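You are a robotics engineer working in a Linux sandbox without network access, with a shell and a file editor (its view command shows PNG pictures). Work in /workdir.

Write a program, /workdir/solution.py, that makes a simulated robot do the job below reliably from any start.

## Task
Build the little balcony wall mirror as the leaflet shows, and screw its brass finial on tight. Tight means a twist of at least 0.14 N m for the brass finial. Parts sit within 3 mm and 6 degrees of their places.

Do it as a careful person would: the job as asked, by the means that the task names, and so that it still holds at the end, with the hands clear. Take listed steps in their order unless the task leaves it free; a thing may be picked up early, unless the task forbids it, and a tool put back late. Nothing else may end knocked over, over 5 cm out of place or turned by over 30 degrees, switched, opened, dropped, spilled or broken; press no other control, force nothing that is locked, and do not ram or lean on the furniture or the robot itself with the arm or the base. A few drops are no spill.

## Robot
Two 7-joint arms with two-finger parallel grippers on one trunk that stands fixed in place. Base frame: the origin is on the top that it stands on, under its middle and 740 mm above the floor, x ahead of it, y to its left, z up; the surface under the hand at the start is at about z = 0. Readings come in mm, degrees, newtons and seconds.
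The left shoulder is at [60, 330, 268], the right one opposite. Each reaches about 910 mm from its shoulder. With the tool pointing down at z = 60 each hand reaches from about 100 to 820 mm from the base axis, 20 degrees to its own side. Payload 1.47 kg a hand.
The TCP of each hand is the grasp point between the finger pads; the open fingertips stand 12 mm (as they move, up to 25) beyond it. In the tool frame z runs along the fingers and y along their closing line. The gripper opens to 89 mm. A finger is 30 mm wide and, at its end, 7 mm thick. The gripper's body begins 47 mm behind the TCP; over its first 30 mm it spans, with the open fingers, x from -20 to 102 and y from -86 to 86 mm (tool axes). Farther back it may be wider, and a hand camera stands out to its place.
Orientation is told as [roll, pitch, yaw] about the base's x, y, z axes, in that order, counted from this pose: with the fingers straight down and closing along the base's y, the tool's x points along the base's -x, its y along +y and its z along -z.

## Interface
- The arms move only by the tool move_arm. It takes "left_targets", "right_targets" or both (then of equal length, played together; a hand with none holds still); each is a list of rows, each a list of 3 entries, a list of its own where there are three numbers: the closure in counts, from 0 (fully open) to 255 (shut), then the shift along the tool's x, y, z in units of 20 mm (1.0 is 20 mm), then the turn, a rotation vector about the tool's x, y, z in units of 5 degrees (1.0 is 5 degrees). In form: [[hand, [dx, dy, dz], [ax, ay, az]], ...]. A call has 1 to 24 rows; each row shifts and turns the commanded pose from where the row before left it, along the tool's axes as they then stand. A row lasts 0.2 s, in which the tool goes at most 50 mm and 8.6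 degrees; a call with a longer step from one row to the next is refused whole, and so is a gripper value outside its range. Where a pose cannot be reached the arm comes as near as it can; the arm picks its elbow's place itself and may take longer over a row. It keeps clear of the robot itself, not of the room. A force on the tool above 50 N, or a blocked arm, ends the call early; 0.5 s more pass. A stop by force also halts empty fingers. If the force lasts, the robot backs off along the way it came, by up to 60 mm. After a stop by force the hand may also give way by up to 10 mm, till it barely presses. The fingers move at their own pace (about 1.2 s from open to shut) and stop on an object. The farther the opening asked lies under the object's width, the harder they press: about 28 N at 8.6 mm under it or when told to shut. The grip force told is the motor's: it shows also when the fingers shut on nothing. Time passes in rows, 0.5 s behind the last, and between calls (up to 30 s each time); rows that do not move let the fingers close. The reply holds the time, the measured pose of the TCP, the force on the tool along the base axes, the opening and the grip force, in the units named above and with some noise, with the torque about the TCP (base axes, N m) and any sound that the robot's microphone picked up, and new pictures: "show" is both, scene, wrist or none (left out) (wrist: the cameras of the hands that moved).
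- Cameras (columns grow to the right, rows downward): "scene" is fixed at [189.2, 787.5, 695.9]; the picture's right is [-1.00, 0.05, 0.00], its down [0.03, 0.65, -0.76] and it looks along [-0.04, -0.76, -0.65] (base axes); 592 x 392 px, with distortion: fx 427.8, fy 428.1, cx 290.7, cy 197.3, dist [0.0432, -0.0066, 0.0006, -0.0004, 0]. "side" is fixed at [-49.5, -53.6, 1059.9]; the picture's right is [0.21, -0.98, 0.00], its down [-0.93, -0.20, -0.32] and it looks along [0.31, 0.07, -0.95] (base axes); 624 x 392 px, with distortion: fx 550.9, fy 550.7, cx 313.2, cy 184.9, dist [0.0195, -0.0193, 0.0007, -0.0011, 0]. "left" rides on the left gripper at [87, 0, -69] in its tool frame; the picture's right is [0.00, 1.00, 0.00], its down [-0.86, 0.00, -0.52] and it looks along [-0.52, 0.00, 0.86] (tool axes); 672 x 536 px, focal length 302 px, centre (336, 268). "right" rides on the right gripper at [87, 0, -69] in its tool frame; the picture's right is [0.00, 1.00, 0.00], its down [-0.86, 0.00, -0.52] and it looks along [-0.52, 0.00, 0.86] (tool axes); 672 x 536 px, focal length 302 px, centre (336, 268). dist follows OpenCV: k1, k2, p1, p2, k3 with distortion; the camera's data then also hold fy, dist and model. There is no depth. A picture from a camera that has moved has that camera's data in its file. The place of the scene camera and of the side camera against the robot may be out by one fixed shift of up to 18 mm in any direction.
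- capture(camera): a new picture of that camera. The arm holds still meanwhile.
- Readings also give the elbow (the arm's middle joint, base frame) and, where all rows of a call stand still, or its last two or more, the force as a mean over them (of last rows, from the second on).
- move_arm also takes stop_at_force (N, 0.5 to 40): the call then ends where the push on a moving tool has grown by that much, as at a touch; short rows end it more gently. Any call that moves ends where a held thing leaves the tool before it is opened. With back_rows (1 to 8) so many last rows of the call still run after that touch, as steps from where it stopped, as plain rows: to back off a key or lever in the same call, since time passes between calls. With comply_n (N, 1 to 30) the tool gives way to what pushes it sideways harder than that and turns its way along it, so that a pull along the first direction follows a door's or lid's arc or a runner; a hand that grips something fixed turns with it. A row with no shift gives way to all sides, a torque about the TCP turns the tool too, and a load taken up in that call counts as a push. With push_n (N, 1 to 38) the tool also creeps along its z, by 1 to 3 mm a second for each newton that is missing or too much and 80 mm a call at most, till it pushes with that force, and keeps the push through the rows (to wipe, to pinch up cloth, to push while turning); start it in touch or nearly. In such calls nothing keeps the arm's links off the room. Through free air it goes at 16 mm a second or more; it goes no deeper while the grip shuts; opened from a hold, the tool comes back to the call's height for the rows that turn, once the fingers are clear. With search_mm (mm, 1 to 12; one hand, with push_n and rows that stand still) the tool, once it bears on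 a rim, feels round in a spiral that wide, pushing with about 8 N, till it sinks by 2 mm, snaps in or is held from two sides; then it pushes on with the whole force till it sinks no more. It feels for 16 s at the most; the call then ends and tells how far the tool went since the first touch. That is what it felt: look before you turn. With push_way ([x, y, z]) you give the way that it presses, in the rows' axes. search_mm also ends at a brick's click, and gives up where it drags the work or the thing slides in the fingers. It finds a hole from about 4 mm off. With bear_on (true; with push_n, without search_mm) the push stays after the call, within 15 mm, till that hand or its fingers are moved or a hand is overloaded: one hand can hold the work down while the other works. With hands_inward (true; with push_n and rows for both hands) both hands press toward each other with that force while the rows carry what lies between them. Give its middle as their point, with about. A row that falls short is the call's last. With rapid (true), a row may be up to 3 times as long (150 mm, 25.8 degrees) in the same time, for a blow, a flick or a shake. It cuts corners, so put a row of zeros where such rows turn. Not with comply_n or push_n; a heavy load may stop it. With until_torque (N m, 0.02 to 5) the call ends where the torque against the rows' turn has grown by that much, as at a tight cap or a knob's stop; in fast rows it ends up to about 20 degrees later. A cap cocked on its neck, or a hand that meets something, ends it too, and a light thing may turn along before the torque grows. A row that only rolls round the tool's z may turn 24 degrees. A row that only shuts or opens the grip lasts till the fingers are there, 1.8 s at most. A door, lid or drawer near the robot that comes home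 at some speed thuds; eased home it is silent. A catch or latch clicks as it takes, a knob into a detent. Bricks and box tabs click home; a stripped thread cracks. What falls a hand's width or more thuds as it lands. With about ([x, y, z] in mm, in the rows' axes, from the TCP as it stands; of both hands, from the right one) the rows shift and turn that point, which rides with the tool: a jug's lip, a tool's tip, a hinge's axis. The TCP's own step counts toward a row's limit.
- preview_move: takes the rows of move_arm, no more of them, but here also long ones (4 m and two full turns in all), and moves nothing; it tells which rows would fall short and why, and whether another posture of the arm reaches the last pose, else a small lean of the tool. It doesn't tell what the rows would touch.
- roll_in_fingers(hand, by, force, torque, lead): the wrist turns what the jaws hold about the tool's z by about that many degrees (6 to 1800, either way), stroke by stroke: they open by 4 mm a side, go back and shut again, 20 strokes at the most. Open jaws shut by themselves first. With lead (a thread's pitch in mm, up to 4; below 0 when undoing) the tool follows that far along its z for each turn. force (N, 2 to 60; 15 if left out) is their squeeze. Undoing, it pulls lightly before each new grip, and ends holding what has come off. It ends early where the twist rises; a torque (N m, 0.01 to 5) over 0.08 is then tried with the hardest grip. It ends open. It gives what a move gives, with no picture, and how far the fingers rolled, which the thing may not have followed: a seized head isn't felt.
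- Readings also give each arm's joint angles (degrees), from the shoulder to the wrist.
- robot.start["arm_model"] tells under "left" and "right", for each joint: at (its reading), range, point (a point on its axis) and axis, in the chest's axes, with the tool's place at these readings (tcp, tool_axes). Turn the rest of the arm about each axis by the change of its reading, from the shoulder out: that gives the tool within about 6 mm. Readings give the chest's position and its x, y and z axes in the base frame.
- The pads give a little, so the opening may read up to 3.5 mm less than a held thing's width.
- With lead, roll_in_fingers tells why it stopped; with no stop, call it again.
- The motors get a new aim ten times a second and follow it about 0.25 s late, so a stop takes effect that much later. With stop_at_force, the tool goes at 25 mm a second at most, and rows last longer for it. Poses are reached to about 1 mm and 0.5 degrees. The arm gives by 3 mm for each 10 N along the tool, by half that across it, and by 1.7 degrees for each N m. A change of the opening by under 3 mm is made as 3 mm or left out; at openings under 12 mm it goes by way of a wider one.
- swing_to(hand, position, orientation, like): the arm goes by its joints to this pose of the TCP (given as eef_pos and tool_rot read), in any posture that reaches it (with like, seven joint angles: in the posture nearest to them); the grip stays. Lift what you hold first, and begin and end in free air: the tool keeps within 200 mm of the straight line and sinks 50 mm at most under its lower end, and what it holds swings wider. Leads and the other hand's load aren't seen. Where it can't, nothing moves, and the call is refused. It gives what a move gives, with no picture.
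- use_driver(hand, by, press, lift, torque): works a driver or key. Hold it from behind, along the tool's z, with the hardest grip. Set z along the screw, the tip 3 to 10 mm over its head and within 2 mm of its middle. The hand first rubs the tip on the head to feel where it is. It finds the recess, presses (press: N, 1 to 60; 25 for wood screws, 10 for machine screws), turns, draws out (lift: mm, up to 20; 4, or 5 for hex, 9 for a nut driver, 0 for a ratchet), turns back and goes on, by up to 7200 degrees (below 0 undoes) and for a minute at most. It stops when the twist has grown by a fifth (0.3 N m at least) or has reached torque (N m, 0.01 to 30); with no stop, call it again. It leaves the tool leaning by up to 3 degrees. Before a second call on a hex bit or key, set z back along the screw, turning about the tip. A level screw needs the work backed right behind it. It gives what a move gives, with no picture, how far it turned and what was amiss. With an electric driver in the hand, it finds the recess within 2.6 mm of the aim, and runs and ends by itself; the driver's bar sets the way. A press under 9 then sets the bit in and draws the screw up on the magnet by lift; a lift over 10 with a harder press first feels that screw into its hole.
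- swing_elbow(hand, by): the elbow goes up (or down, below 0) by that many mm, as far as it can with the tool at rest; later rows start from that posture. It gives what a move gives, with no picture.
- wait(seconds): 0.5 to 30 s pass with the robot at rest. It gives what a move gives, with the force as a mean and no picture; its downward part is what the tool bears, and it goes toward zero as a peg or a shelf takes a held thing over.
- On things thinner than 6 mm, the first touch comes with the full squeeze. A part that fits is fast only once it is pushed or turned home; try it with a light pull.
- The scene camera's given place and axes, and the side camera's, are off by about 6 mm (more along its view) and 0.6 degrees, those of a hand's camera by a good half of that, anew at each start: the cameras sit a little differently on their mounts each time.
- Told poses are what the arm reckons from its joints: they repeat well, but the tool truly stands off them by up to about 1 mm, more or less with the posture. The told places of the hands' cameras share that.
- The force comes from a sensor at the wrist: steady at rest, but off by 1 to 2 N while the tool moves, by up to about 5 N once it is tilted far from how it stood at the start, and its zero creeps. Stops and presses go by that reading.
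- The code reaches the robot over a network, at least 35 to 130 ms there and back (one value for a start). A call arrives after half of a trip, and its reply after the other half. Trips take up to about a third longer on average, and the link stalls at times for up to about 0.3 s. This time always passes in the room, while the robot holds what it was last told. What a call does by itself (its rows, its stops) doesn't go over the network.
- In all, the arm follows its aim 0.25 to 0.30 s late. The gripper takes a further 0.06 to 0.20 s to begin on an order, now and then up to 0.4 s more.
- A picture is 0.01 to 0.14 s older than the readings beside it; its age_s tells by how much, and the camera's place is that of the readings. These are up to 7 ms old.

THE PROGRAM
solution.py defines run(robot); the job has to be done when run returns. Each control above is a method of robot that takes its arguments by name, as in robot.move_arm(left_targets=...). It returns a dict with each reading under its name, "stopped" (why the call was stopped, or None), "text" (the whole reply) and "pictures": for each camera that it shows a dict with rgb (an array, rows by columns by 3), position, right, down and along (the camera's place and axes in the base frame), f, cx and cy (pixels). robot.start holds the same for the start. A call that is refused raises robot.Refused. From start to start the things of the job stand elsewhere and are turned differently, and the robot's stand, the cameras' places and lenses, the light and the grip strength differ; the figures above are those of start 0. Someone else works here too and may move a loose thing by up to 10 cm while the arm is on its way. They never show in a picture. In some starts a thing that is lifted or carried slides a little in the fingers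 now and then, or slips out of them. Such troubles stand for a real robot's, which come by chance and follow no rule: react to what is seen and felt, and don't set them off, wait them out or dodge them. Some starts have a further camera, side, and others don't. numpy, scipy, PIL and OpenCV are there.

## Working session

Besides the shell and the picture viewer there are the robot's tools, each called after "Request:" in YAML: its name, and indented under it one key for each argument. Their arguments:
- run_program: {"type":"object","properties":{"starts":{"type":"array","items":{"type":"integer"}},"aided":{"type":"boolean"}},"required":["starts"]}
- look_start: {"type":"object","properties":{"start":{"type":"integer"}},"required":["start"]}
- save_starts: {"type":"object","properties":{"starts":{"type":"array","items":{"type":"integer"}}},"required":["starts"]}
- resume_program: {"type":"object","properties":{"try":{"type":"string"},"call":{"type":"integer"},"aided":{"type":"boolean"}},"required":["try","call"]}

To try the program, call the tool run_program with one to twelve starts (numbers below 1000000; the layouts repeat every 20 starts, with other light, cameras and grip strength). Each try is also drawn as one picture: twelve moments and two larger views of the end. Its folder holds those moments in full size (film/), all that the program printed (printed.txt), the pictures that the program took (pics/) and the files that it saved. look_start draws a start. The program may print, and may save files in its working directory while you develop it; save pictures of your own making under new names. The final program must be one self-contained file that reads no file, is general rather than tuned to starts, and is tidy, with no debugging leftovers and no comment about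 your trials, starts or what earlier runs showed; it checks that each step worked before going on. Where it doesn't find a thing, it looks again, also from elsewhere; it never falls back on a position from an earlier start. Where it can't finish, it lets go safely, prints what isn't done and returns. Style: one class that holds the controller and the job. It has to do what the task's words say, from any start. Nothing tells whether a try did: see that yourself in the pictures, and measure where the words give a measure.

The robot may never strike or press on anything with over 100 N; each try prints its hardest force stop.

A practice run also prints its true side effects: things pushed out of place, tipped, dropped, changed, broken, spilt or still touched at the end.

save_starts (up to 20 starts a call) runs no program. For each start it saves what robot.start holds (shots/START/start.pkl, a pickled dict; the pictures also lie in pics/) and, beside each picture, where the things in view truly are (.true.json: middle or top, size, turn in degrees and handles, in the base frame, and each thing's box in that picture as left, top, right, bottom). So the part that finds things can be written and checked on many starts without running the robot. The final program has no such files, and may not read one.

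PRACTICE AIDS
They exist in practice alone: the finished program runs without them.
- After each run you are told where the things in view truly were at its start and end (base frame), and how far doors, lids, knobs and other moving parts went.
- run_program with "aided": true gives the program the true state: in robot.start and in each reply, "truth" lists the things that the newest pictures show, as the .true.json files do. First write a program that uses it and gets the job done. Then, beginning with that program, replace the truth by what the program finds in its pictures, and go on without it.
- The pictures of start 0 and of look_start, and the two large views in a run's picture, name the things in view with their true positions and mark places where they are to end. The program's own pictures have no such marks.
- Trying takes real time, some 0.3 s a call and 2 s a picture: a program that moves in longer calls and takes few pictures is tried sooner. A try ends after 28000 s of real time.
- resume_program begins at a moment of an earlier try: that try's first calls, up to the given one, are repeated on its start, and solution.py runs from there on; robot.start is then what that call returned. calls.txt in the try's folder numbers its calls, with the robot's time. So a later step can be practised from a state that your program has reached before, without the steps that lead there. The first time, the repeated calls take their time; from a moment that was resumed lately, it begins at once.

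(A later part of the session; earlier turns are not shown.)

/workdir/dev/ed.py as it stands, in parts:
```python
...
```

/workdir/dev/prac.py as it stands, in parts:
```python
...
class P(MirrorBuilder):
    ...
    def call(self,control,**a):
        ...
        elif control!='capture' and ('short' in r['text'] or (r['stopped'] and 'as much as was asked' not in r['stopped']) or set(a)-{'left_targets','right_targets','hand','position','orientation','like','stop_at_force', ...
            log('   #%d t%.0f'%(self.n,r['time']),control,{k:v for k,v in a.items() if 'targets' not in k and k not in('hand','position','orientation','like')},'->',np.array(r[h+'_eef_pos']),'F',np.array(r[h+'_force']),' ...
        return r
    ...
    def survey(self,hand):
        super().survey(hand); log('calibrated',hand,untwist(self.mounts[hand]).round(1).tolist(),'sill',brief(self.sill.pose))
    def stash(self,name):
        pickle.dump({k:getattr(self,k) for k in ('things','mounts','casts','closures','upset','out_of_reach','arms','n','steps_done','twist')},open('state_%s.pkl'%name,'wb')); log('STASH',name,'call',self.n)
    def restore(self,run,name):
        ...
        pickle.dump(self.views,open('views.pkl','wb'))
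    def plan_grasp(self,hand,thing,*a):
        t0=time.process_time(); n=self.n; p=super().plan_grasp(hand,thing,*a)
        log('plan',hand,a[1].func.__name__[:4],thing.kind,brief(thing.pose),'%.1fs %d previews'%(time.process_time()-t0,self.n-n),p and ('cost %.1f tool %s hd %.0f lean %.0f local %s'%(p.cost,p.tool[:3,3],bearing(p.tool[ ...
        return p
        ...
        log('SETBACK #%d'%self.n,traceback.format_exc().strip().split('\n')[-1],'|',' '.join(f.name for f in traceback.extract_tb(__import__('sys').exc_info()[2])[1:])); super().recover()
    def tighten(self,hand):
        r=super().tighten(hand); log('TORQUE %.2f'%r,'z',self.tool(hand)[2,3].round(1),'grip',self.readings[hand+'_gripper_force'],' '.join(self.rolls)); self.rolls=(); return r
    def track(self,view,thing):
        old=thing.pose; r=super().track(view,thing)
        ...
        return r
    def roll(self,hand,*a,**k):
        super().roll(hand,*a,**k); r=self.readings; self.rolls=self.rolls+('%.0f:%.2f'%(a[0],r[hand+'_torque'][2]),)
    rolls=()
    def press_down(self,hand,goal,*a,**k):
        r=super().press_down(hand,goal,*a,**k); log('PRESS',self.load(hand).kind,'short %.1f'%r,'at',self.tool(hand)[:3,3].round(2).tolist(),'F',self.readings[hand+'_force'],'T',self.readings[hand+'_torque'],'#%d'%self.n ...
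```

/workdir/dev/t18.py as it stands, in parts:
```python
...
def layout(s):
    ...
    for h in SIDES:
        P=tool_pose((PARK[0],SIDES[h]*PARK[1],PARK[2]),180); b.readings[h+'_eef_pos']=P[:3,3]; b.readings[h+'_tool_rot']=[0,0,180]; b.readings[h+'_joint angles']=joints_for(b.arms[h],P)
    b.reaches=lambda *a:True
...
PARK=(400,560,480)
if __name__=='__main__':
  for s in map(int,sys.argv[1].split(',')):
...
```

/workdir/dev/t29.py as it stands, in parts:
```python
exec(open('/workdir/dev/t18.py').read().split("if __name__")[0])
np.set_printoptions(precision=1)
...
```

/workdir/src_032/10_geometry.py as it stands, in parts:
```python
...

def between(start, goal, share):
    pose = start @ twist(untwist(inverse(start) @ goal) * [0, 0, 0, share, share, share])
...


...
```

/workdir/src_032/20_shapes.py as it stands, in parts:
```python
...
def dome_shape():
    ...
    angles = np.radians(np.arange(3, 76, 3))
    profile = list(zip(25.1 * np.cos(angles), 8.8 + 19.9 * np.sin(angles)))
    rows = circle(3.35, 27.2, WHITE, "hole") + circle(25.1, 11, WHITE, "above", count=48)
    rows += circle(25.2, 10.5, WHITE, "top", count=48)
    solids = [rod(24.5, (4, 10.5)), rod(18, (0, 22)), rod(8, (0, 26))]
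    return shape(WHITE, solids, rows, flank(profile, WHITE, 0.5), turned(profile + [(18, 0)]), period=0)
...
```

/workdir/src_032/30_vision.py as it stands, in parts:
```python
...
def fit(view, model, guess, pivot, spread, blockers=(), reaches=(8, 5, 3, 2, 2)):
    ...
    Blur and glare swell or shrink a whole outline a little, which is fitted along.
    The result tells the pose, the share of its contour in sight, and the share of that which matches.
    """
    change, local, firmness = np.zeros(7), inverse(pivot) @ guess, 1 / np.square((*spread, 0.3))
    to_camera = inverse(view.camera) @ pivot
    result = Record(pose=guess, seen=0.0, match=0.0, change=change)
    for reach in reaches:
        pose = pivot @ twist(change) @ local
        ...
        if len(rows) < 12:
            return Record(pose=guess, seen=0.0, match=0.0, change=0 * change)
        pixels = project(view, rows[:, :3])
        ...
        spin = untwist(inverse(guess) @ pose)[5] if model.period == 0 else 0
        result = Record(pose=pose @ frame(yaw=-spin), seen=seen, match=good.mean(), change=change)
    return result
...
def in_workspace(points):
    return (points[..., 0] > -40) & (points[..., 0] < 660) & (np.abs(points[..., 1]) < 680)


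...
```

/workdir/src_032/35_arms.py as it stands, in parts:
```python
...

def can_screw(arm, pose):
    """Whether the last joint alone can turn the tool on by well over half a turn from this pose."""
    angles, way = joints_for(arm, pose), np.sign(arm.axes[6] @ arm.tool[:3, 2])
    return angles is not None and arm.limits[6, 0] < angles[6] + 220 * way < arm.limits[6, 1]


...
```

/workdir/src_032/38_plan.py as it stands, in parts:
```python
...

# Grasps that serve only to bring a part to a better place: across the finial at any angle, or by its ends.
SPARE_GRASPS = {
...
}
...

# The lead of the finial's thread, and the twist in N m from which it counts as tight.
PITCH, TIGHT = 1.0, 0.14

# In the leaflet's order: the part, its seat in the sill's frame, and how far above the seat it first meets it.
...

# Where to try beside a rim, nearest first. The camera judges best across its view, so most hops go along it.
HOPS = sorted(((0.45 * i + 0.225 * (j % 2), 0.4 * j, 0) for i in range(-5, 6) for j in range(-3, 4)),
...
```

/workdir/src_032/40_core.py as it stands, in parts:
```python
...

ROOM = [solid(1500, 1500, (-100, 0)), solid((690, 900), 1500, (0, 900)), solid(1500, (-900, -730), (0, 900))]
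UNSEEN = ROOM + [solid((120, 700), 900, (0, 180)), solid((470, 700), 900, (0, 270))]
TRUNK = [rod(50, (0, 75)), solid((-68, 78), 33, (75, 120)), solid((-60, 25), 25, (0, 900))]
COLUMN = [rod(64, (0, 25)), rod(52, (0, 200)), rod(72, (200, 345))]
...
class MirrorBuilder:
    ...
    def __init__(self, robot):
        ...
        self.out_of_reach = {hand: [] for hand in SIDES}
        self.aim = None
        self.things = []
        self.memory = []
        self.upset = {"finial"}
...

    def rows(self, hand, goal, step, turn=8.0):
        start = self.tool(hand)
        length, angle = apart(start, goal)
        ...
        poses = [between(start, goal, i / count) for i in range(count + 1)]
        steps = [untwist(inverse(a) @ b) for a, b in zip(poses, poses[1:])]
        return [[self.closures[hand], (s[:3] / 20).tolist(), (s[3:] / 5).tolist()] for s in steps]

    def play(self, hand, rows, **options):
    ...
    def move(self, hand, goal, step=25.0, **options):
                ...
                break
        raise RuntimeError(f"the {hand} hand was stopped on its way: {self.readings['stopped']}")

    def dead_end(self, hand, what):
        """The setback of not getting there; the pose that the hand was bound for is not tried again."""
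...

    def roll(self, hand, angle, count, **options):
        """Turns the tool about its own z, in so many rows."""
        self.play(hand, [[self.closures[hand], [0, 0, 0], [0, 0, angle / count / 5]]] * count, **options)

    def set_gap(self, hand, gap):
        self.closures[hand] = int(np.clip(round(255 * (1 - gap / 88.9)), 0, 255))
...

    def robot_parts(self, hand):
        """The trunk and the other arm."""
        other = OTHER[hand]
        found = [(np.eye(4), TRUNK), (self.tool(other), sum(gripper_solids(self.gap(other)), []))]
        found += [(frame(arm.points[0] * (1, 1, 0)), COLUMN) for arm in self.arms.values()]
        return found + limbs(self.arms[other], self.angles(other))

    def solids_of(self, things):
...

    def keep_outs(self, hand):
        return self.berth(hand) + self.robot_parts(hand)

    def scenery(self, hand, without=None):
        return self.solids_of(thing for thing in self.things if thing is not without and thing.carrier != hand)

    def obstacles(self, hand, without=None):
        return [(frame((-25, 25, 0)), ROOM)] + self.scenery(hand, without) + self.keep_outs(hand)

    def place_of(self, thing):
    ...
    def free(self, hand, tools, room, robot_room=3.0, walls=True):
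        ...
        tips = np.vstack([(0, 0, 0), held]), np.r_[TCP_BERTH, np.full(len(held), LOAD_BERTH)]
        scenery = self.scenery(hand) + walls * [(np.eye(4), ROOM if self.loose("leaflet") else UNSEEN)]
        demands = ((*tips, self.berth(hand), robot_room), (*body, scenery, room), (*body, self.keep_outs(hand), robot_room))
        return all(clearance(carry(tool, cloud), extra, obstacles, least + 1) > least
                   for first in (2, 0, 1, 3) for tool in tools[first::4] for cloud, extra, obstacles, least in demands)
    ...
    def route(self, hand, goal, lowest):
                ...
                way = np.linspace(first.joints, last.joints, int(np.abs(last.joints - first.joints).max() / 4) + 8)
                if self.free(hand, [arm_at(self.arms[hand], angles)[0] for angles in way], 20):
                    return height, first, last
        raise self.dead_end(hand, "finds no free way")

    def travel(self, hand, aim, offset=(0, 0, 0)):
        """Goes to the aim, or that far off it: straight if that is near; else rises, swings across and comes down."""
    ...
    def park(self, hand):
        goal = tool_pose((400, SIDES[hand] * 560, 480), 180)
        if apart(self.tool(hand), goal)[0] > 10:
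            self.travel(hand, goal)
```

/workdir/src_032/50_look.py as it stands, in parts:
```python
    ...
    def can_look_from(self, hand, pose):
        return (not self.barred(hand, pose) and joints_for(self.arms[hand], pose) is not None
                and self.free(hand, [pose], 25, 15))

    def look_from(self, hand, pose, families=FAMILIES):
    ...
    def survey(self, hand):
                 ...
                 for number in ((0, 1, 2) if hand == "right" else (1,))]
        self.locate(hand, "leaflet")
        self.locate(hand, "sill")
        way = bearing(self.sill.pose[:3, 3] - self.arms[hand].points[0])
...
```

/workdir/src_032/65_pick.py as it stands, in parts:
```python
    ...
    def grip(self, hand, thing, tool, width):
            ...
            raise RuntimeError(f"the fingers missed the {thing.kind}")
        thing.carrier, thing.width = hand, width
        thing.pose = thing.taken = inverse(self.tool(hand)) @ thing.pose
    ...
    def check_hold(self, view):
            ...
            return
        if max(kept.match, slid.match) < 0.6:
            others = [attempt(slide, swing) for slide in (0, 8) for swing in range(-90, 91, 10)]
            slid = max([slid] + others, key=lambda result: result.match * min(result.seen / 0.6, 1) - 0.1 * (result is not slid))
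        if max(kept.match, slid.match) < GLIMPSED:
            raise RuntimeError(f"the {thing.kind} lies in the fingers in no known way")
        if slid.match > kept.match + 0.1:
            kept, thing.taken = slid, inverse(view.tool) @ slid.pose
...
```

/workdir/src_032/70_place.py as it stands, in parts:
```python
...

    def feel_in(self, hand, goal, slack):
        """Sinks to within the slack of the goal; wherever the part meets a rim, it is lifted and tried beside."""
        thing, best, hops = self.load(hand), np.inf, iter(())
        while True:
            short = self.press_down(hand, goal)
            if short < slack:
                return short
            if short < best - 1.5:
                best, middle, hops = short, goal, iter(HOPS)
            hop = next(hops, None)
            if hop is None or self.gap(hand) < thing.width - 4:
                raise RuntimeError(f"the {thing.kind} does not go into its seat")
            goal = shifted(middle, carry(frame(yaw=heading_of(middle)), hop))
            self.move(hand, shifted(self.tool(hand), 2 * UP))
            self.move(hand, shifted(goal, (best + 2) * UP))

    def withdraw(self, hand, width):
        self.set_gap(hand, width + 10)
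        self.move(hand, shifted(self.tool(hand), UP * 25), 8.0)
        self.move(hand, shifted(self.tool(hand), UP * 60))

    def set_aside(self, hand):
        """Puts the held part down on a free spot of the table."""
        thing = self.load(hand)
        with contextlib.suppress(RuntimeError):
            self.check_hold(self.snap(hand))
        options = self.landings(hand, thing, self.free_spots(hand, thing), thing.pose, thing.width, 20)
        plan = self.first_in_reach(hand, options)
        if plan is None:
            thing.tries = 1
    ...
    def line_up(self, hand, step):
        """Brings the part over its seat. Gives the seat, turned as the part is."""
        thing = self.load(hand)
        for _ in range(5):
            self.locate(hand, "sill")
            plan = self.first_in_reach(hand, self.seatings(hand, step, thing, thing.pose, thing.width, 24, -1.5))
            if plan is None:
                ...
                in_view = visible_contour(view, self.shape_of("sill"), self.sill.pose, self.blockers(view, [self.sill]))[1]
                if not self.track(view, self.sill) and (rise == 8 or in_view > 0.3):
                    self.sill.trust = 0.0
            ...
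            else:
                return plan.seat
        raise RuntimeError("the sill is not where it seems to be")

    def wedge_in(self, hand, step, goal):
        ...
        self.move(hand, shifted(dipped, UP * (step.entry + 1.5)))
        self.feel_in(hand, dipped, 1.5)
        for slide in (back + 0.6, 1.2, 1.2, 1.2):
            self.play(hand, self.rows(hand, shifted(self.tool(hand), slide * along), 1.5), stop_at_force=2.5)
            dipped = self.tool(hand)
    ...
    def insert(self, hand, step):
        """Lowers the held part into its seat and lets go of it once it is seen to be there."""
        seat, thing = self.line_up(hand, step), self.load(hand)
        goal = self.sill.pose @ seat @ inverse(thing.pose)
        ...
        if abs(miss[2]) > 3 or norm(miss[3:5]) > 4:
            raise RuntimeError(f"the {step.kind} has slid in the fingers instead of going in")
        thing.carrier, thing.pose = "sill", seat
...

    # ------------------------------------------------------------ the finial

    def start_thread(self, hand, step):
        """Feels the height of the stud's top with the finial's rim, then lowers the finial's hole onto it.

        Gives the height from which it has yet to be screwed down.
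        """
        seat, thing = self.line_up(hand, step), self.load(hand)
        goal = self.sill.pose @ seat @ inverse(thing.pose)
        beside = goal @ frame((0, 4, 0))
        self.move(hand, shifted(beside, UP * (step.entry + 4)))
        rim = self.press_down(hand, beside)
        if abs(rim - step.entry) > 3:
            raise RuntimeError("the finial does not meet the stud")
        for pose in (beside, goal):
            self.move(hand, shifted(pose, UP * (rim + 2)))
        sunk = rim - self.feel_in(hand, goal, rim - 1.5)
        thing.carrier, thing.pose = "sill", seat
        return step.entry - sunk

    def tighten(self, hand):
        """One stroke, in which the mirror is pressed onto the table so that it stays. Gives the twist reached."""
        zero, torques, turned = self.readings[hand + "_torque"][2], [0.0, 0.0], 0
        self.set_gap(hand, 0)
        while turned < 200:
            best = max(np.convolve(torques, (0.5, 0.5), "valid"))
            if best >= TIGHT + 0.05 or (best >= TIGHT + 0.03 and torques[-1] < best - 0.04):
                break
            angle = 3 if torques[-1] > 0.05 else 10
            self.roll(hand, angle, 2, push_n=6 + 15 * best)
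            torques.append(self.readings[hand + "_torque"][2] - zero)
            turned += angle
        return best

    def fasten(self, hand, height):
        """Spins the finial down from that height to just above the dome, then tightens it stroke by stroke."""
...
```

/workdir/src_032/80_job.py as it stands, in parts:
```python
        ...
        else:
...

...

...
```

```bash
cd /workdir; cat > /tmp/e1.py <<'E'
exec(open('/workdir/dev/ed.py').read())
# 2 dome
sub('20','''    profile = list(zip(25.1 * np.cos(angles), 8.8 + 19.9 * np.sin(angles)))
    rows = circle(3.35, 27.2, WHITE, "hole") + circle(25.1, 11, WHITE, "above", count=48)
    rows += circle(25.2, 10.5, WHITE, "top", count=48)
    solids = [rod(24.5, (4, 10.5))''','''    profile = list(zip(24.8 * np.cos(angles), 8.8 + 19.6 * np.sin(angles)))
    rows = circle(3.35, 26.9, WHITE, "hole") + circle(24.8, 11, WHITE, "above", count=48)
    rows += circle(24.9, 10.5, WHITE, "top", count=48)
    solids = [rod(24.2, (4, 10.5))''')
# 1 hits
sub('30','''    The result tells the pose, the share of its contour in sight, and the share of that which matches.
''','''    The result tells the pose, the share of its contour in sight, and the share and number of points that match.
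''')
sub('30','''    result = Record(pose=guess, seen=0.0, match=0.0, change=change)
''','''    result = nothing = Record(pose=guess, seen=0.0, match=0.0, hits=0.0, change=change)
''')
sub('30','return Record(pose=guess, seen=0.0, match=0.0, change=0 * change)','return nothing')
sub('30','match=good.mean(), change=change)','match=good.mean(), hits=good.sum(), change=change)')
sub('65','''        if max(kept.match, slid.match) < 0.6:
            others = [attempt(slide, swing) for slide in (0, 8) for swing in range(-90, 91, 10)]
            slid = max([slid] + others, key=lambda result: result.match * min(result.seen / 0.6, 1) - 0.1 * (result is not slid))
''','''        if max(kept.match, slid.match) < 0.4:
            others = [attempt(slide, swing) for slide in (0, 8) for swing in range(-90, 91, 10)]
            slid = max([slid] + others, key=lambda result: result.hits)
''')
sub('65','if slid.match > kept.match + 0.1:','if slid.match > kept.match + 0.1 and slid.hits > kept.hits:')
# 4 wall
sub('30','''(np.abs(points[..., 1]) < 680)
''','''(np.abs(points[..., 1]) < 720)


def table_end(view):
    """How far to the right the picture shows the wooden top without a break; the wall stands behind that."""
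    rows = np.arange(-600, -800, -10)
    points = np.array([(x, y, 0) for y in rows for x in range(160, 441, 20)], float)
    pixels = project(view, points).astype(int)
    inside = pixels.clip(0, np.array(view.image.shape[1::-1]) - (1, 37))
    warm, deep, _ = hues(cv2.blur(view.image, (3, 3))[inside[:, 1], inside[:, 0]])
    wood = (inside == pixels).all(1) & (np.abs(warm + deep - 0.43) < 0.13)
    return rows[0] - 10 * int(np.cumprod(wood.reshape(len(rows), -1).sum(1) > 3).sum())
''')
sub('40','''ROOM = [solid(1500, 1500, (-100, 0)), solid((690, 900), 1500, (0, 900)), solid(1500, (-900, -730), (0, 900))]
UNSEEN = ROOM + [solid((120, 700), 900, (0, 180)), solid((470, 700), 900, (0, 270))]
''','''TABLE, BACK_WALL = solid(1500, 1500, (-100, 0)), solid((690, 900), 1500, (0, 900))
UNSEEN = [solid((120, 700), 900, (0, 180)), solid((470, 700), 900, (0, 270))]
''')
sub('40','''        self.aim = None
''','''        self.aim = None
        self.table_end = -600
''')
sub('50','''        self.locate(hand, "leaflet")
''','''        self.table_end = min(self.table_end, *map(table_end, views))
        self.locate(hand, "leaflet")
''')
sub('40','''        raise RuntimeError(f"the {hand} hand was stopped on its way: {self.readings['stopped']}")

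    def dead_end''','''        raise self.dead_end(hand, "is stopped on its way")

    def dead_end''')
sub('40','''                    raise RuntimeError(f"the {hand} hand was stopped on its way: {self.readings['stopped']}")
''','''                    raise self.dead_end(hand, "is stopped on its way")
''')
sub('40','''    def robot_parts(self, hand):
        """The trunk and the other arm."""
        other = OTHER[hand]
        found = [(np.eye(4), TRUNK), (self.tool(other), sum(gripper_solids(self.gap(other)), []))]
        found += [(frame(arm.points[0] * (1, 1, 0)), COLUMN) for arm in self.arms.values()]
        return found + limbs(self.arms[other], self.angles(other))
''','''    def stand(self):
        return [(np.eye(4), TRUNK)] + [(frame(arm.points[0] * (1, 1, 0)), COLUMN) for arm in self.arms.values()]

    def robot_parts(self, hand):
        """The stand and the other arm."""
        other = OTHER[hand]
        gripper = self.tool(other), sum(gripper_solids(self.gap(other)), [])
        return self.stand() + [gripper] + limbs(self.arms[other], self.angles(other))
''')
sub('40','''    def keep_outs(self, hand):
        return self.berth(hand) + self.robot_parts(hand)

    def scenery(self, hand, without=None):
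        return self.solids_of(thing for thing in self.things if thing is not without and thing.carrier != hand)

    def obstacles(self, hand, without=None):
        return [(frame((-25, 25, 0)), ROOM)] + self.scenery(hand, without) + self.keep_outs(hand)
''','''    def room(self, margin=0.0):
        """The table and the walls, and until the leaflet is found all the space that things may take up."""
        solids = [TABLE, BACK_WALL, solid(1500, (-1500, self.table_end), (0, 900))]
        return [(frame((-margin, margin, 0)), solids if self.loose("leaflet") else solids + UNSEEN)]

    def scenery(self, without=None):
        return self.solids_of(thing for thing in self.things if thing is not without and thing.carrier not in SIDES)

    def obstacles(self, hand, without=None):
        """What is in the hand's way once the other arm is parked."""
        return self.room(25) + self.scenery(without) + self.berth(hand) + self.stand()

    def arm_room(self, hand, angles):
        """How far forearm and wrist keep from the room and the things in it."""
        points = arm_at(self.arms[hand], angles)[1]
        return clearance(np.linspace(points[3], points[5], 12), 60.0, self.room() + self.scenery())
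''')
sub('40','''        scenery = self.scenery(hand) + walls * [(np.eye(4), ROOM if self.loose("leaflet") else UNSEEN)]
        demands = ((*tips, self.berth(hand), robot_room), (*body, scenery, room), (*body, self.keep_outs(hand), robot_room))
''','''        demands = ((*tips, self.berth(hand), robot_room), (*body, self.scenery() + walls * self.room(), room),
                   (*body, self.berth(hand) + self.robot_parts(hand), robot_room))
''')
sub('40','''                if self.free(hand, [arm_at(self.arms[hand], angles)[0] for angles in way], 20):
                    return height, first, last
''','''                if self.free(hand, [arm_at(self.arms[hand], angles)[0] for angles in way], 20):
                    rooms = [self.arm_room(hand, angles) for angles in way]
                    if min(rooms) > min(rooms[0], rooms[-1], 15) - 5:
                        return height, first, last
''')
sub('40','''        goal = tool_pose((400, SIDES[hand] * 560, 480), 180)
''','''        goal = tool_pose((400, max(SIDES[hand] * 560, self.table_end + 140), 480), 180)
''')
sub('50','''        return (not self.barred(hand, pose) and joints_for(self.arms[hand], pose) is not None
                and self.free(hand, [pose], 25, 15))
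''','''        angles = None if self.barred(hand, pose) else joints_for(self.arms[hand], pose)
        return angles is not None and self.arm_room(hand, angles) > 15 and self.free(hand, [pose], 25, 15)
''')
sub('40','''    def roll(self, hand, angle, count, **options):
        """Turns the tool about its own z, in so many rows."""
        self.play(hand, [[self.closures[hand], [0, 0, 0], [0, 0, angle / count / 5]]] * count, **options)

''','')
sub('40','''    def rows(self, hand, goal, step, turn=8.0):
''','''    def row(self, hand, start, goal):
        step = untwist(inverse(start) @ goal)
        return [self.closures[hand], (step[:3] / 20).tolist(), (step[3:] / 5).tolist()]

    def rows(self, hand, goal, step, turn=8.0):
''')
sub('40','''        steps = [untwist(inverse(a) @ b) for a, b in zip(poses, poses[1:])]
        return [[self.closures[hand], (s[:3] / 20).tolist(), (s[3:] / 5).tolist()] for s in steps]
''','''        return [self.row(hand, a, b) for a, b in zip(poses, poses[1:])]
''')
sub('35','''def can_screw(arm, pose):
    """Whether the last joint alone can turn the tool on by well over half a turn from this pose."""
    angles, way = joints_for(arm, pose), np.sign(arm.axes[6] @ arm.tool[:3, 2])
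    return angles is not None and arm.limits[6, 0] < angles[6] + 220 * way < arm.limits[6, 1]
''','''def roll_left(arm, pose):
    """How far the last joint alone can turn the tool on clockwise from this pose."""
    angles, way = joints_for(arm, pose), np.sign(arm.axes[6] @ arm.tool[:3, 2])
    return 0.0 if angles is None else ((arm.limits[6] - angles[6]) * way).max()
''')
sub('10','''def between(start''','''def spun(pose, centre, angle):
    """The pose turned clockwise about the upright through the centre."""
    return frame(centre, yaw=-angle) @ shifted(pose, -centre)


def between(start''')
E
python3 /tmp/e1.py
cat > src/60_handle.py <<'E'
    # ------------------------------------------------------------ choosing where to take hold

    def awkwardness(self, hand, tool, gaps, obstacles, least):
        """The cost of coming straight down to this pose; infinite where the least room or the reach is lacking."""
        arm, room = self.arms[hand], 10.0
        for gap, rise in [(gap, 0) for gap in gaps] + [(max(gaps), rise) for rise in (8, 18, 35, 70, 130)]:
            points, margins = hand_cloud(gap)
            room = clearance(carry(tool, points) + UP * rise, margins, obstacles, room)
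            if room < least:
                return np.inf
        angles = descent(arm, tool, 110)
        if angles is None or self.barred(hand, tool) or self.arm_room(hand, angles) < 5:
            return np.inf
        cramp = max(0, 30 - np.abs(arm.limits.T - angles).min())
        stretch = max(0, norm((carry(tool, (0, 0, -300)) - arm.points[0])[:2]) - 500)
        return 20 / (max(room, 0) + 1) - 1.8 + cramp / 12 + stretch / 60

    def reaches(self, hand, tool, straight=False):
        """Asks the robot whether the hand gets there, in any posture or straight from where it is."""
        text = self.call("preview_move", **{hand + "_targets": [self.row(hand, self.tool(hand), tool)]})["text"]
        return "every row is in reach" in text or (not straight and "another posture of the arm reaches" in text)

    def first_in_reach(self, hand, options):
        """The first option that the robot itself says it can reach, and also the pose on the way there."""
        for option in options:
            self.park(OTHER[hand])
            if not self.barred(hand, option.tool) and self.reaches(hand, option.tool) and self.reaches(hand, option.via):
                return option
            self.out_of_reach[hand].append((option.tool, 4))
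        return None

    def ranked(self, hand, options, gaps, obstacles, least):
        """Yields those of the options, each with a tool pose and a cost, that have room, the cheapest first."""
        def rated(option):
            option.cost += self.awkwardness(hand, option.tool, gaps, obstacles, least)
            return [option] if option.cost < np.inf else []

        return cheapest_first(options, rated, 1.0)

    def screwing_arc(self, hand, tool, centre):
        """How far the hand has room to turn on about the upright through the centre."""
        points, margins = hand_cloud(30)
        obstacles = self.berth(hand) + self.stand() + self.room(25)
        most = int(min(STROKE, roll_left(self.arms[hand], tool) - 20))
        return next((angle - 20 for angle in range(0, most + 1, 20) if clearance(
            carry(spun(tool, centre, angle), points), margins, obstacles, 21) < 20), most)

    def seatings(self, hand, step, thing, hold, width, least=1.5):
        """Yields the ways to bring a part that lies so in the hand to its seat; best is to face the sill's front."""
        seat, options, (points, margins) = self.sill.pose @ step.seat, [], hand_cloud(width)
        above = carry(shifted(seat, UP * (step.entry + 70)), SHAPES[step.kind].points)
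        for turn in likenesses(step.kind) if clearance(above, LOAD_BERTH, self.berth(hand)) > least + 3 else ():
            tool = seat @ turn @ inverse(hold)
            facing = np.cos(np.radians(heading_of(tool) - bearing(self.sill.pose[:3, 1])))
            blind = step.kind in PAIRS + RAILINGS and facing < -0.5
            tipped = tool @ wedge(step.kind, hold)[0]
            arc = self.screwing_arc(hand, tool, seat[:3, 3]) if step.kind == "finial" else STROKE
            if arc >= 60 and clearance(carry(tipped, points), margins, self.berth(hand) + self.stand(), 5) > least:
                options.append(Record(tool=tool, via=tipped, seat=step.seat @ turn, arc=arc,
                                      cost=1 - facing + 3 * blind + (STROKE - arc) / 20))
        return self.ranked(hand, options, (width, width + 10), self.obstacles(hand, thing), least)

    def free_spots(self, hand, thing):
        """The places on the table or in a tray that are most open and easiest to reach, each with a cost."""
        spots = np.array([(x, y, self.floor_at((x, y))) for x in range(160, 561, 20)
                          for y in range(self.table_end + 220, 561, 20)])
        floors = [SHAPES[kind].solids[0] for kind in TRAYS]
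        boxes = [(inverse(pose), box) for pose, solids in self.scenery(thing) + self.stand() for box in solids
                 if not any(box is floor for floor in floors)]
        low, high = (np.min([distance(carry(back, spots + UP * z), box) for back, box in boxes], axis=0).clip(0, 140)
                     for z in (6, 110))
        stretch = np.abs(norm((spots - self.arms[hand].points[0])[:, :2], axis=1) - 350)
        haul = norm(spots - self.place_of(thing)[:3, 3], axis=1) + np.abs(spots[:, 1])
        costs = (280 - low - high) / 40 + stretch / 50 + haul / 300 + 99 * ((low < 50) | (high < 75))
        chosen = []
        for i in np.argsort(costs):
            if len(chosen) < 6 and costs[i] < 99 and all(norm(spots[i] - spot) > 70 for _, spot in chosen):
                chosen.append((costs[i], spots[i]))
        return chosen

    def landings(self, hand, thing, spots, dearest, hold, width):
        """Yields the ways to put down a part that lies so in the hand: upright, else lying, else to topple."""
        model, options = SHAPES[thing.kind], []
        upright = np.degrees(np.arctan2(hold[0, 2], -hold[2, 2]))
        for lean in {np.clip(upright, -STEEPEST, STEEPEST), upright - np.copysign(90, upright), 0.0}:
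            tool = tool_pose((0, 0, 0), 0, lean)
            tilt, foot = tilt_of(tool @ hold), carry(tool @ hold, model.points)[:, 2].min()
            lowest = min((carry(tool, points)[:, 2] - margins).min()
                         for points, margins in map(hand_cloud, (width, width + 10)))
            fall = max(0, foot - lowest + 0.6)
            tool = shifted(tool, np.r_[-carry(tool @ hold, model.middle)[:2], fall - foot])
            price = 10 * fall + (tilt / 15 if tilt < STANDS[thing.kind] else LYING if abs(tilt - 90) < 3 else TOPPLING)
            if abs(lean) <= STEEPEST and price < dearest:
                options += [Record(tool=frame(spot, yaw=heading) @ tool, via=frame(spot + UP * 80, yaw=heading) @ tool,
                                   cost=cost + price) for cost, spot in spots for heading in range(0, 360, 30)]
        return self.ranked(hand, options, (width, width + 10), self.obstacles(hand, thing), 0.5)

    def plans(self, hand, step, thing, dearest=None):
        """Yields the ways to take the thing and seat it, or else to put it down at less than the dearest price."""
        obstacles, own = self.obstacles(hand, thing), self.solids_of([thing])
        sequel = (functools.partial(self.seatings, hand, step, thing) if dearest is None else
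                  functools.partial(self.landings, hand, thing, self.free_spots(hand, thing), dearest))

        def worked_out(choice):
            gap = choice.width + 16
            tools = [thing.pose @ turn @ choice.tool for turn in likenesses(thing.kind)]
            options = [Record(tool=tool, cost=choice.cost + tilt_of(tool @ FINGERS_DOWN) / 30)
                       for tool in tools if abs(tool[2, 1]) < 0.1 and tool[2, 2] < -0.4]
            if not options or clearance(carry(options[0].tool, hand_cloud(gap)[0]), 0.0, own) < 3:
                return []
            options = list(itertools.islice(self.ranked(hand, options, (choice.width, gap), obstacles, 0.7), 6))
            sequels = list(itertools.islice(sequel(inverse(choice.tool), choice.width), 2)) if options else []
            return [Record(hand=hand, tool=option.tool, via=shifted(option.tool, UP * 110), grasp=choice,
                           sequels=sequels, cost=option.cost + sequels[0].cost) for option in options if sequels]

        return cheapest_first((GRASPS if dearest is None else SPARE_GRASPS)[thing.kind], worked_out, 4.0)

    def leads_on(self, hand, step, pose):
        """Whether a part put down in this pose can be taken again to be seated, or from lying to be stood up."""
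        thing = Record(kind=step.kind, pose=self.settled(step.kind, pose), carrier=None)
        prices = (None,) if tilt_of(thing.pose) < 45 else (None, LYING)
        return any(next(self.plans(side, step, thing, price), None) for side in (hand, OTHER[hand]) for price in prices)

    def plan_grasp(self, hand, step, thing, dearest):
        return next((plan for plan in self.plans(hand, step, thing, dearest)
                     if self.first_in_reach(hand, plan.sequels) and self.first_in_reach(hand, [plan])), None)

    def choose(self, step, thing):
        """The plan for taking the thing, and whether its grasp serves to seat it. The nearer hand is asked first."""
        for dearest, good in ((None, 8), (TOPPLING, 16)):
            plans = []
            for hand in sorted(SIDES, key=lambda hand: -SIDES[hand] * thing.pose[1, 3]):
                if not any(plan.cost < good for plan in plans):
                    plans += filter(None, [self.plan_grasp(hand, step, thing, dearest)])
            if plans:
                return min(plans, key=lambda plan: plan.cost), dearest is None
        self.out_of_reach = {hand: [] for hand in SIDES}
        raise RuntimeError(f"there is no way to take the {step.kind}")

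E
cat > /tmp/e2.py <<'E'
exec(open('/workdir/dev/ed.py').read())
sub('38','''# The lead of the finial's thread, and the twist in N m from which it counts as tight.
PITCH, TIGHT = 1.0, 0.14
''','''# What it costs to put a part down lying, and to let it topple.
LYING, TOPPLING = 10, 25

# The lead of the finial's thread, the twist in N m from which it counts as tight, and the longest turn in one grip.
PITCH, TIGHT, STROKE = 1.0, 0.14, 220
''')
sub('38','''# Where to try beside a rim''','''def cheapest_first(options, work_out, slack):
    """Yields what the options work out to, which costs more than they do, in order of cost give or take the slack."""
    ready = []
    for option in sorted(options, key=lambda option: option.cost):
        while ready and ready[0].cost < option.cost + slack:
            yield ready.pop(0)
        ready = sorted(ready + work_out(option), key=lambda result: result.cost)
    yield from ready


# Where to try beside a rim''')
E
python3 /tmp/e2.py
```

```text
(no output)
```

```bash
cd /workdir; cat > /tmp/e3.py <<'E'
exec(open('/workdir/dev/ed.py').read())
s=open('/workdir/src/70_place.py').read()
a=s.index('    def feel_in'); b=s.index('    def withdraw')
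s=s[:a]+'''    def feel_in(self, hand, goal, slack):
        """Sinks to within the slack of the goal if it can, and tells how far above it the hand has ended.

        Wherever the part meets a rim it is lifted and tried beside, as long as it lies in the fingers as it did.
        """
        thing, hold = self.load(hand), self.load(hand).pose
        first = best = short = self.press_down(hand, goal)
        middle, hops = goal, iter(HOPS)
        for count in range(len(HOPS)):
            if short < slack:
                break
            if count % 12 == 5:
                self.check_hold(self.snap(hand))
                if max(apart(hold, thing.pose)) > 2:
                    break
            if short < best - 0.6:
                best, middle, hops = short, goal, iter(HOPS)
            goal = shifted(middle, carry(frame(yaw=heading_of(middle)), next(hops)))
            self.move(hand, shifted(self.tool(hand), 2 * UP))
            self.move(hand, shifted(goal, (best + 2) * UP))
            short = self.press_down(hand, goal, 4 if best > first - 3 else 8)
        return short

'''+s[b:]
a=s.index('    # ------------------------------------------------------------ the finial')
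s=s[:a]+'''    # ------------------------------------------------------------ the finial

    def start_thread(self, hand, step):
        """Feels the height of the stud's top with the finial's rim, sets its hole on the stud and turns it on."""
        plan, finial = self.line_up(hand, step), self.load(hand)
        goal = self.sill.pose @ plan.seat @ inverse(finial.pose)
        beside = goal @ frame((0, 4, 0))
        self.move(hand, shifted(beside, UP * (step.entry + 4)))
        rim = self.press_down(hand, beside)
        if abs(rim - step.entry) > 3:
            raise RuntimeError("the finial does not meet the stud")
        for pose in (beside, goal):
            self.move(hand, shifted(pose, UP * (rim + 2)))
        sunk = rim - self.feel_in(hand, goal, rim - 1.5)
        if sunk < 1.5:
            raise RuntimeError("the finial does not go onto the stud")
        arc = self.arc_in_reach(hand, self.place_of(finial)[:3, 3], plan.arc)
        aside = (inverse(self.sill.pose) @ self.place_of(finial))[:2, 3]
        finial.carrier, finial.pose, self.twist = "sill", shifted(step.seat, (*aside, step.entry - sunk)), 0.0
        self.stroke(hand, step, finial, arc)

    def arc_in_reach(self, hand, centre, most):
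        """How far the robot says that the hand can turn on about the centre, with some to spare."""
        poses = [spun(self.tool(hand), centre, angle) for angle in range(20, most + 21, 20)]
        while len(poses) > 2:
            if "every row is in reach" in self.preview(hand, poses):
                return 20 * len(poses) - 20
            poses.pop()
        raise self.dead_end(hand, "has no room to turn the finial")

    def spin(self, hand, centre, angle, **options):
        count = int(abs(angle) / 8) + 2
        row = self.row(hand, self.tool(hand), spun(self.tool(hand), centre, angle / count))
        if not self.play(hand, [row] * count, **options):
            raise self.dead_end(hand, "is stopped as it turns")

    def stroke(self, hand, step, finial, arc):
        """Turns the finial on, pressing the mirror onto the table so that it stays; then lets go and turns back."""
        centre, heading = self.place_of(finial)[:3, 3], heading_of(self.tool(hand))
        zero, torque, peak, turned = self.readings[hand + "_torque"][2], 0.0, 0.0, 0
        try:
            self.set_gap(hand, 0)
            if abs(self.gap(hand) - FINIAL_GRIP.width) > 3:
                self.lose(finial)
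                raise RuntimeError("the finial is not on its stud")
            while turned < arc - 10 and peak < TIGHT + 0.06 and not (peak >= TIGHT + 0.04 and torque < peak - 0.04):
                angle, before = 3 if torque > 0.05 else 15, torque
                self.spin(hand, centre, angle, push_n=6 + 15 * peak)
                torque, turned = self.readings[hand + "_torque"][2] - zero, turned + angle
                peak = max(peak, (before + torque) / 2)
        finally:
            self.twist = max(self.twist, peak)
            finial.pose[2, 3] = max(step.seat[2, 3], finial.pose[2, 3] - PITCH * turned / 360)
            self.set_gap(hand, FINIAL_GRIP.width + 10)
            self.spin(hand, centre, 45 - (heading - heading_of(self.tool(hand)) + 45) % 360)

    def fasten(self, hand, step, finial):
        """Takes hold of the finial on its stud again and again, till it is tight."""
        self.locate(hand, "sill")
        plan = self.first_in_reach(hand, self.seatings(hand, step, finial, inverse(FINIAL_GRIP.tool), FINIAL_GRIP.width))
        if plan is None:
            raise RuntimeError(f"the {hand} hand finds no way to the finial")
        if max(apart(self.tool(hand), plan.tool)) > 20:
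            self.set_gap(hand, FINIAL_GRIP.width + 10)
            self.travel(hand, plan.tool, UP * 50)
            if not self.track(self.snap(hand), self.sill):
                raise RuntimeError("the sill is not where it seems to be")
        turned = 0
        while self.twist < TIGHT + 0.04:
            if turned > 360 * step.entry / PITCH:
                raise RuntimeError("the finial does not get tight")
            tool = self.sill.pose @ frame(finial.pose[:3, 3] - step.seat[:3, 3]) @ plan.seat @ FINIAL_GRIP.tool
            self.move(hand, tool, 5.0, stop_at_force=6)
            arc = self.arc_in_reach(hand, self.place_of(finial)[:3, 3], plan.arc)
            self.stroke(hand, step, finial, arc)
            turned += arc
        self.withdraw(hand, FINIAL_GRIP.width)

'''
open('/workdir/src/70_place.py','w').write(s)
sub('70','''        """Puts the held part down on a free spot of the table."""
        thing = self.load(hand)
''','''        """Puts the held part down on a free spot, if it can on one from which the work can go on."""
        thing, step = self.load(hand), STEPS[self.steps_done]
''')
sub('70','''        options = self.landings(hand, thing, self.free_spots(hand, thing), thing.pose, thing.width, 20)
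        plan = self.first_in_reach(hand, options)
''','''        options = self.landings(hand, thing, self.free_spots(hand, thing), np.inf, thing.pose, thing.width)
        likely = list(itertools.islice(options, 24))
        useful = (option for option in likely if self.leads_on(hand, step, option.tool @ thing.pose))
        plan = self.first_in_reach(hand, itertools.chain(useful, likely, options))
''')
sub('70','''Gives the seat, turned as the part is."""
        thing = self.load(hand)
        for _ in range(5):
''','''Gives the plan, whose seat is turned as the part is."""
        thing = self.load(hand)
        for attempt in range(5):
''')
sub('70','thing.width, 24, -1.5))','thing.width, -1.5))')
sub('70','(rise == 8 or in_view > 0.3)','(in_view > 0.3 or (attempt, rise) == (0, 8))')
sub('70','''                return plan.seat
''','''                return plan
''')
sub('70','''        self.feel_in(hand, dipped, 1.5)
        for slide in (back + 0.6, 1.2, 1.2, 1.2):
''','''        for slide in (back + 0.6, 1.2, 1.2, 1.2) if self.feel_in(hand, dipped, 1.5) < 1.5 else ():
''')
sub('70','seat, thing = self.line_up(hand, step), self.load(hand)','seat, thing = self.line_up(hand, step).seat, self.load(hand)')
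sub('70','has slid in the fingers instead of going in','does not go into its seat')
sub('60','''    def reaches(self, hand, tool, straight=False):
        """Asks the robot whether the hand gets there, in any posture or straight from where it is."""
        text = self.call("preview_move", **{hand + "_targets": [self.row(hand, self.tool(hand), tool)]})["text"]
''','''    def preview(self, hand, poses):
        rows = [self.row(hand, a, b) for a, b in zip([self.tool(hand)] + poses, poses)]
        return self.call("preview_move", **{hand + "_targets": rows})["text"]

    def reaches(self, hand, tool, straight=False):
        """Asks the robot whether the hand gets there, in any posture or straight from where it is."""
        text = self.preview(hand, [tool])
''')
sub('38','''# Grasps that serve only''','''# On its stud the finial is held higher, so that the fingertips do not rub on the dome.
FINIAL_GRIP = grasp(20, (0, 0, 7), 0, 0, 3)

# Grasps that serve only''')
sub('65','thing.carrier, thing.width = hand, width','thing.carrier, thing.hand, thing.width = hand, hand, width')
sub('80','''            hand, thing = step.hand, min(built, key=lambda thing: apart(thing.pose, step.seat)[0])
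        else:
            hand = self.fetch(step)
            thing = self.load(hand)
            if step.kind == "finial":
                self.fasten(hand, self.start_thread(hand, step))
            else:
                self.insert(hand, step)
        self.check_seat(hand, thing)
        if step.kind == "finial" and self.twist < TIGHT:
            raise RuntimeError("the finial is not tight")
        self.steps_done += 1
''','''            thing = min(built, key=lambda thing: apart(thing.pose, step.seat)[0])
        else:
            thing = self.load(self.fetch(step))
            (self.start_thread if step.kind == "finial" else self.insert)(thing.hand, step)
        if step.kind == "finial" and self.twist < TIGHT + 0.04:
            self.fasten(thing.hand, step, thing)
        self.check_seat(thing.hand, thing)
        self.steps_done += 1
''')
sub('80','''        for hand in SIDES:
            thing = self.load(hand)
            if thing and self.gap(hand) < thing.width - 4:
                self.lose(thing)
            if not self.load(hand) and self.closures[hand] == 255:
                self.set_gap(hand, self.gap(hand) + 12)
            rise = min(80, 300 - self.tool(hand)[2, 3])
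            if rise > 0:
                self.call("move_arm", **{hand + "_targets": self.rows(hand, shifted(self.tool(hand), UP * rise), 5)},
                          stop_at_force=10)
''','''        for hand in SIDES:
            with contextlib.suppress(RuntimeError, self.robot.Refused):
                if not self.load(hand) and self.closures[hand] == 255:
                    self.set_gap(hand, self.gap(hand) + 12)
                rise = min(80, 300 - self.tool(hand)[2, 3])
                if rise > 0:
                    self.play(hand, self.rows(hand, shifted(self.tool(hand), UP * rise), 5), stop_at_force=10)
            if self.load(hand) and self.gap(hand) < self.load(hand).width - 4:
                self.lose(self.load(hand))
''')
# dev
sub('/workdir/dev/prac.py',"""    def plan_grasp(self,hand,thing,*a):
        t0=time.process_time(); n=self.n; p=super().plan_grasp(hand,thing,*a)
        log('plan',hand,a[1].func.__name__[:4],""","""    def leads_on(self,hand,step,pose):
        t0=time.process_time(); r=super().leads_on(hand,step,pose); log('leads_on',r,brief(pose),'%.1fs'%(time.process_time()-t0)); return r
    def plan_grasp(self,hand,step,thing,*a):
        t0=time.process_time(); n=self.n; p=super().plan_grasp(hand,step,thing,*a)
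        log('plan',hand,'land' if a[0] else 'seat',""")
sub('/workdir/dev/prac.py',"""    def tighten(self,hand):
        r=super().tighten(hand); log('TORQUE %.2f'%r,'z',self.tool(hand)[2,3].round(1),'grip',self.readings[hand+'_gripper_force'],' '.join(self.rolls)); self.rolls=(); return r
""","""    def stroke(self,hand,step,finial,arc):
        p=self.tool(hand)
        try: super().stroke(hand,step,finial,arc)
        finally: log('TORQUE %.2f'%self.twist,'#%d arc'%self.n,arc,'from',p[:3,3].round(1),'hd %.0f'%heading_of(p),'left %.1f'%(finial.pose[2,3]-167.3),'z',self.zs[:1],self.zs[-2:],'Fmax %.1f'%max(self.fs+(0,)),' '.join(self.rolls)); self.rolls=self.zs=self.fs=()
""")
sub('/workdir/dev/prac.py',"""    def roll(self,hand,*a,**k):
        super().roll(hand,*a,**k); r=self.readings; self.rolls=self.rolls+('%.0f:%.2f'%(a[0],r[hand+'_torque'][2]),)
    rolls=()
""","""    def spin(self,hand,c,*a,**k):
        super().spin(hand,c,*a,**k); r=self.readings; self.rolls=self.rolls+(('%.0f:'%a[0] if a[0]!=15 else '')+'%.0f'%(100*r[hand+'_torque'][2]),); self.zs+=(r[hand+'_eef_pos'][2],); self.fs+=(norm(r[hand+'_force'][:2]),)
    rolls=zs=fs=()
""")
sub('/workdir/dev/prac.py',"'steps_done','twist')","'steps_done','twist','table_end')")
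sub('/workdir/dev/prac.py',"'sill',brief(self.sill.pose))","'sill',brief(self.sill.pose),'table',self.table_end)")
E
python3 /tmp/e3.py; ./mk.sh run_a
cat > dev/t30.py <<'E'
# offline: plan + route for all steps
exec(open('/workdir/dev/t18.py').read().split("if __name__")[0])
END={4:-750,5:-750,6:-650,9:-650,1:-650,12:-650,13:-700,14:-650,15:-750,16:-780,17:-780,18:-780,2:-700,3:-780,7:-700,8:-750}
def put(b,h,P,j=None):
    j=joints_for(b.arms[h],P) if j is None else j
    b.readings[h+'_eef_pos']=P[:3,3]; b.readings[h+'_tool_rot']=Rotation.from_matrix((P@FINGERS_DOWN)[:3,:3]).as_euler('xyz',degrees=True); b.readings[h+'_joint angles']=j
def go(b,h,G):
    t0=time.time()
    try: z,f,l=b.route(h,G,0)
    except RuntimeError:
        print('   NOWAY',h,b.tool(h)[:3,3],b.angles(h),G[:3,3],round(heading_of(G)),joints_for(b.arms[h],G))
        put(b,h,G); return 'NOWAY'
    a=f.pose[0,3]-b.tool(h)[0,3]; put(b,h,G,joints_for(b.arms[h],G,l.joints))
    return ('(%d+%.0f+%.0f)'%(z,a,l.pose[0,3]-G[0,3]) if a>1 or l.pose[0,3]-G[0,3]>1 or z>330 else '')+('!%.0fs'%(time.time()-t0) if time.time()-t0>5 else '')
def walk(b,first=0):
    out=[]; T0=time.time(); notes=[]
    def park(h):
        P=tool_pose((400,max(SIDES[h]*560,b.table_end+140),480),180)
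        if apart(b.tool(h),P)[0]>10: r=go(b,h,P); 'NOWAY' in r and notes.append('parkNOWAY')
    b.park=park
    for i,st in enumerate(STEPS):
        th=b.loose(st.kind)[0]; o=''
        for rep in range(4 if i>=first else 0):
            try: p,direct=b.choose(st,th); h=p.hand
            except RuntimeError as e: o+='FAIL'; break
            park(OTHER[h]); b.readings[h+'_finger_gap']=p.grasp.width+16
            o+='%s%s%.0f'%(h[0],'' if direct else '*',p.cost)+go(b,h,shifted(p.tool,UP*110))
            hold=inverse(p.grasp.tool); th.carrier=h; old=th.pose; th.pose=hold; b.readings[h+'_finger_gap']=p.grasp.width; put(b,h,shifted(p.tool,UP*75),joints_for(b.arms[h],shifted(p.tool,UP*75),b.angles(h)))
            if direct: L=next(b.seatings(h,st,th,hold,p.grasp.width,-1.5)); o+='a%d'%L.arc if i==7 else ''
            else:
                Ls=list(itertools.islice(b.landings(h,th,b.free_spots(h,th),np.inf,hold,p.grasp.width),24))
                k=next((k for k,L in enumerate(Ls) if b.leads_on(h,st,L.tool@hold)),None); L=Ls[k or 0]; o+='[%s %s t%.0f]'%(k,(L.tool@hold)[:3,3].round().astype(int).tolist(),tilt_of(L.tool@hold))
            o+='>'+go(b,h,shifted(L.tool,UP*(st.entry+70 if direct else 80)))+' '
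            if direct: break
            th.carrier=None; th.pose=b.settled(th.kind,L.tool@hold)
        out.append(o); th.carrier='sill'; th.pose=st.seat
    return '|'.join(out)+' %s %.0fs'%(notes or '',time.time()-T0)
if __name__=='__main__':
  for s in map(int,sys.argv[1].split(',')):
    b=layout(s); b.table_end=END.get(s,-700)
    print(s,walk(b,int(sys.argv[2]) if len(sys.argv)>2 else 0),flush=True)
E
export OMP_NUM_THREADS=1 OPENBLAS_NUM_THREADS=1; (timeout 550 python3 dev/t30.py 0,1,2,3,4,5,6,7,8,9 > /tmp/a.txt 2>&1 &) ; timeout 550 python3 dev/t30.py 10,11,12,13,14,15,16,17,18,19 >/tmp/b.txt 2>&1; sleep 15; cat /tmp/a.txt /tmp/b.txt
```

```text
1867 solution.py
0 l5> |l6> |l6> |l2> |l2> |r2> |r6> |r*27[0 [160, 16, 10] t90]> l*17[0 [460, 128, 4] t28]> l7a220>   208s
1 l4> |l5> |l5> |l3> |l3> |r1> |l14> |r*24[0 [380, -414, 10] t90]> r*16[0 [380, -422, 4] t28]> r9a220>   157s
10 l4> |l6> |l5> |l2> |l2> |r2> |r6> |l*25[0 [372, 106, 10] t90]> l*13[0 [372, 120, 5] t30]> l7a220>   138s
11 l5> |l8> |l6> |l2> |l3> |r2> |r6> |r*25[0 [388, -446, 10] t90]> r*15[0 [384, -453, 4] t28]> r8a220>   151s
12 l5> |l5> |l6> |l4> |l4> |r2> |r11>(103+60+0) |l*20[0 [420, 322, 4] t28]> l9a215>   202s
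```

```bash
cd /workdir; pkill -f t30.py; export OMP_NUM_THREADS=1 OPENBLAS_NUM_THREADS=1; timeout 500 python3 -m cProfile -o /tmp/p.prof dev/t30.py 10; python3 -c "
import pstats; pstats.Stats('/tmp/p.prof').sort_stats('cumtime').print_stats(32)" | cut -c1-140 | tail -36; uptime
```

```text
10 l4> |l6> |l5> |l2> |l2> |r2> |r6> |l*25[0 [372, 106, 10] t90]> l*13[0 [372, 120, 5] t30]> l7a220>   148s

   ncalls  tottime  percall  cumtime  percall filename:lineno(function)
    514/1    0.008    0.000  148.612  148.612 {built-in method builtins.exec}
        1    0.000    0.000  148.612  148.612 dev/t30.py:1(<module>)
        1    0.002    0.002  147.747  147.747 dev/t30.py:15(walk)
  1178/97    0.034    0.000  139.091    1.434 all_src:845(cheapest_first)
  284/227    0.001    0.000  137.355    0.605 {built-in method builtins.next}
     4350    0.025    0.000  136.555    0.031 all_src:1321(rated)
     4350    0.626    0.000  136.531    0.031 all_src:1286(awkwardness)
      596    0.062    0.000  135.133    0.227 all_src:1391(worked_out)
       10    0.000    0.000  126.451   12.645 all_src:1415(choose)
       15    0.001    0.000  126.451    8.430 all_src:1411(plan_grasp)
       26    0.000    0.000  126.039    4.848 all_src:1412(<genexpr>)
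    32061    6.404    0.000  117.289    0.004 all_src:759(clearance)
  4403360   86.838    0.000   86.838    0.000 {method 'reduce' of 'numpy.ufunc' objects}
  2172000    0.890    0.000   47.154    0.000 {method 'max' of 'numpy.ndarray' objects}
   494817    0.240    0.000   35.364    0.000 {method 'min' of 'numpy.ndarray' objects}
     9523    0.073    0.000   25.579    0.003 all_src:691(joints_for)
     9565    4.498    0.000   25.068    0.003 all_src:719(solve_joints)
     3113    0.063    0.000   25.004    0.008 all_src:705(descent)
    54355    2.858    0.000   16.832    0.000 all_src:354(distance)
   101284    5.999    0.000   11.522    0.000 all_src:678(arm_at)
   499014   10.826    0.000   10.955    0.000 all_src:76(carry)
11115/9775    0.010    0.000   10.337    0.001 {built-in method builtins.any}
        4    0.000    0.000    9.785    2.446 dev/t30.py:32(<genexpr>)
        2    0.000    0.000    9.785    4.893 all_src:1405(leads_on)
        5    0.000    0.000    9.783    1.957 all_src:1409(<genexpr>)
       22    0.001    0.000    7.341    0.334 dev/t30.py:7(go)
       22    0.006    0.000    7.327    0.333 all_src:1046(route)
      102    0.004    0.000    6.151    0.060 all_src:1023(free)
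      491    0.002    0.000    6.059    0.012 {built-in method builtins.all}


 03:55:20 up  9:16,  0 users,  load average: 1.03, 1.36, 0.99
```

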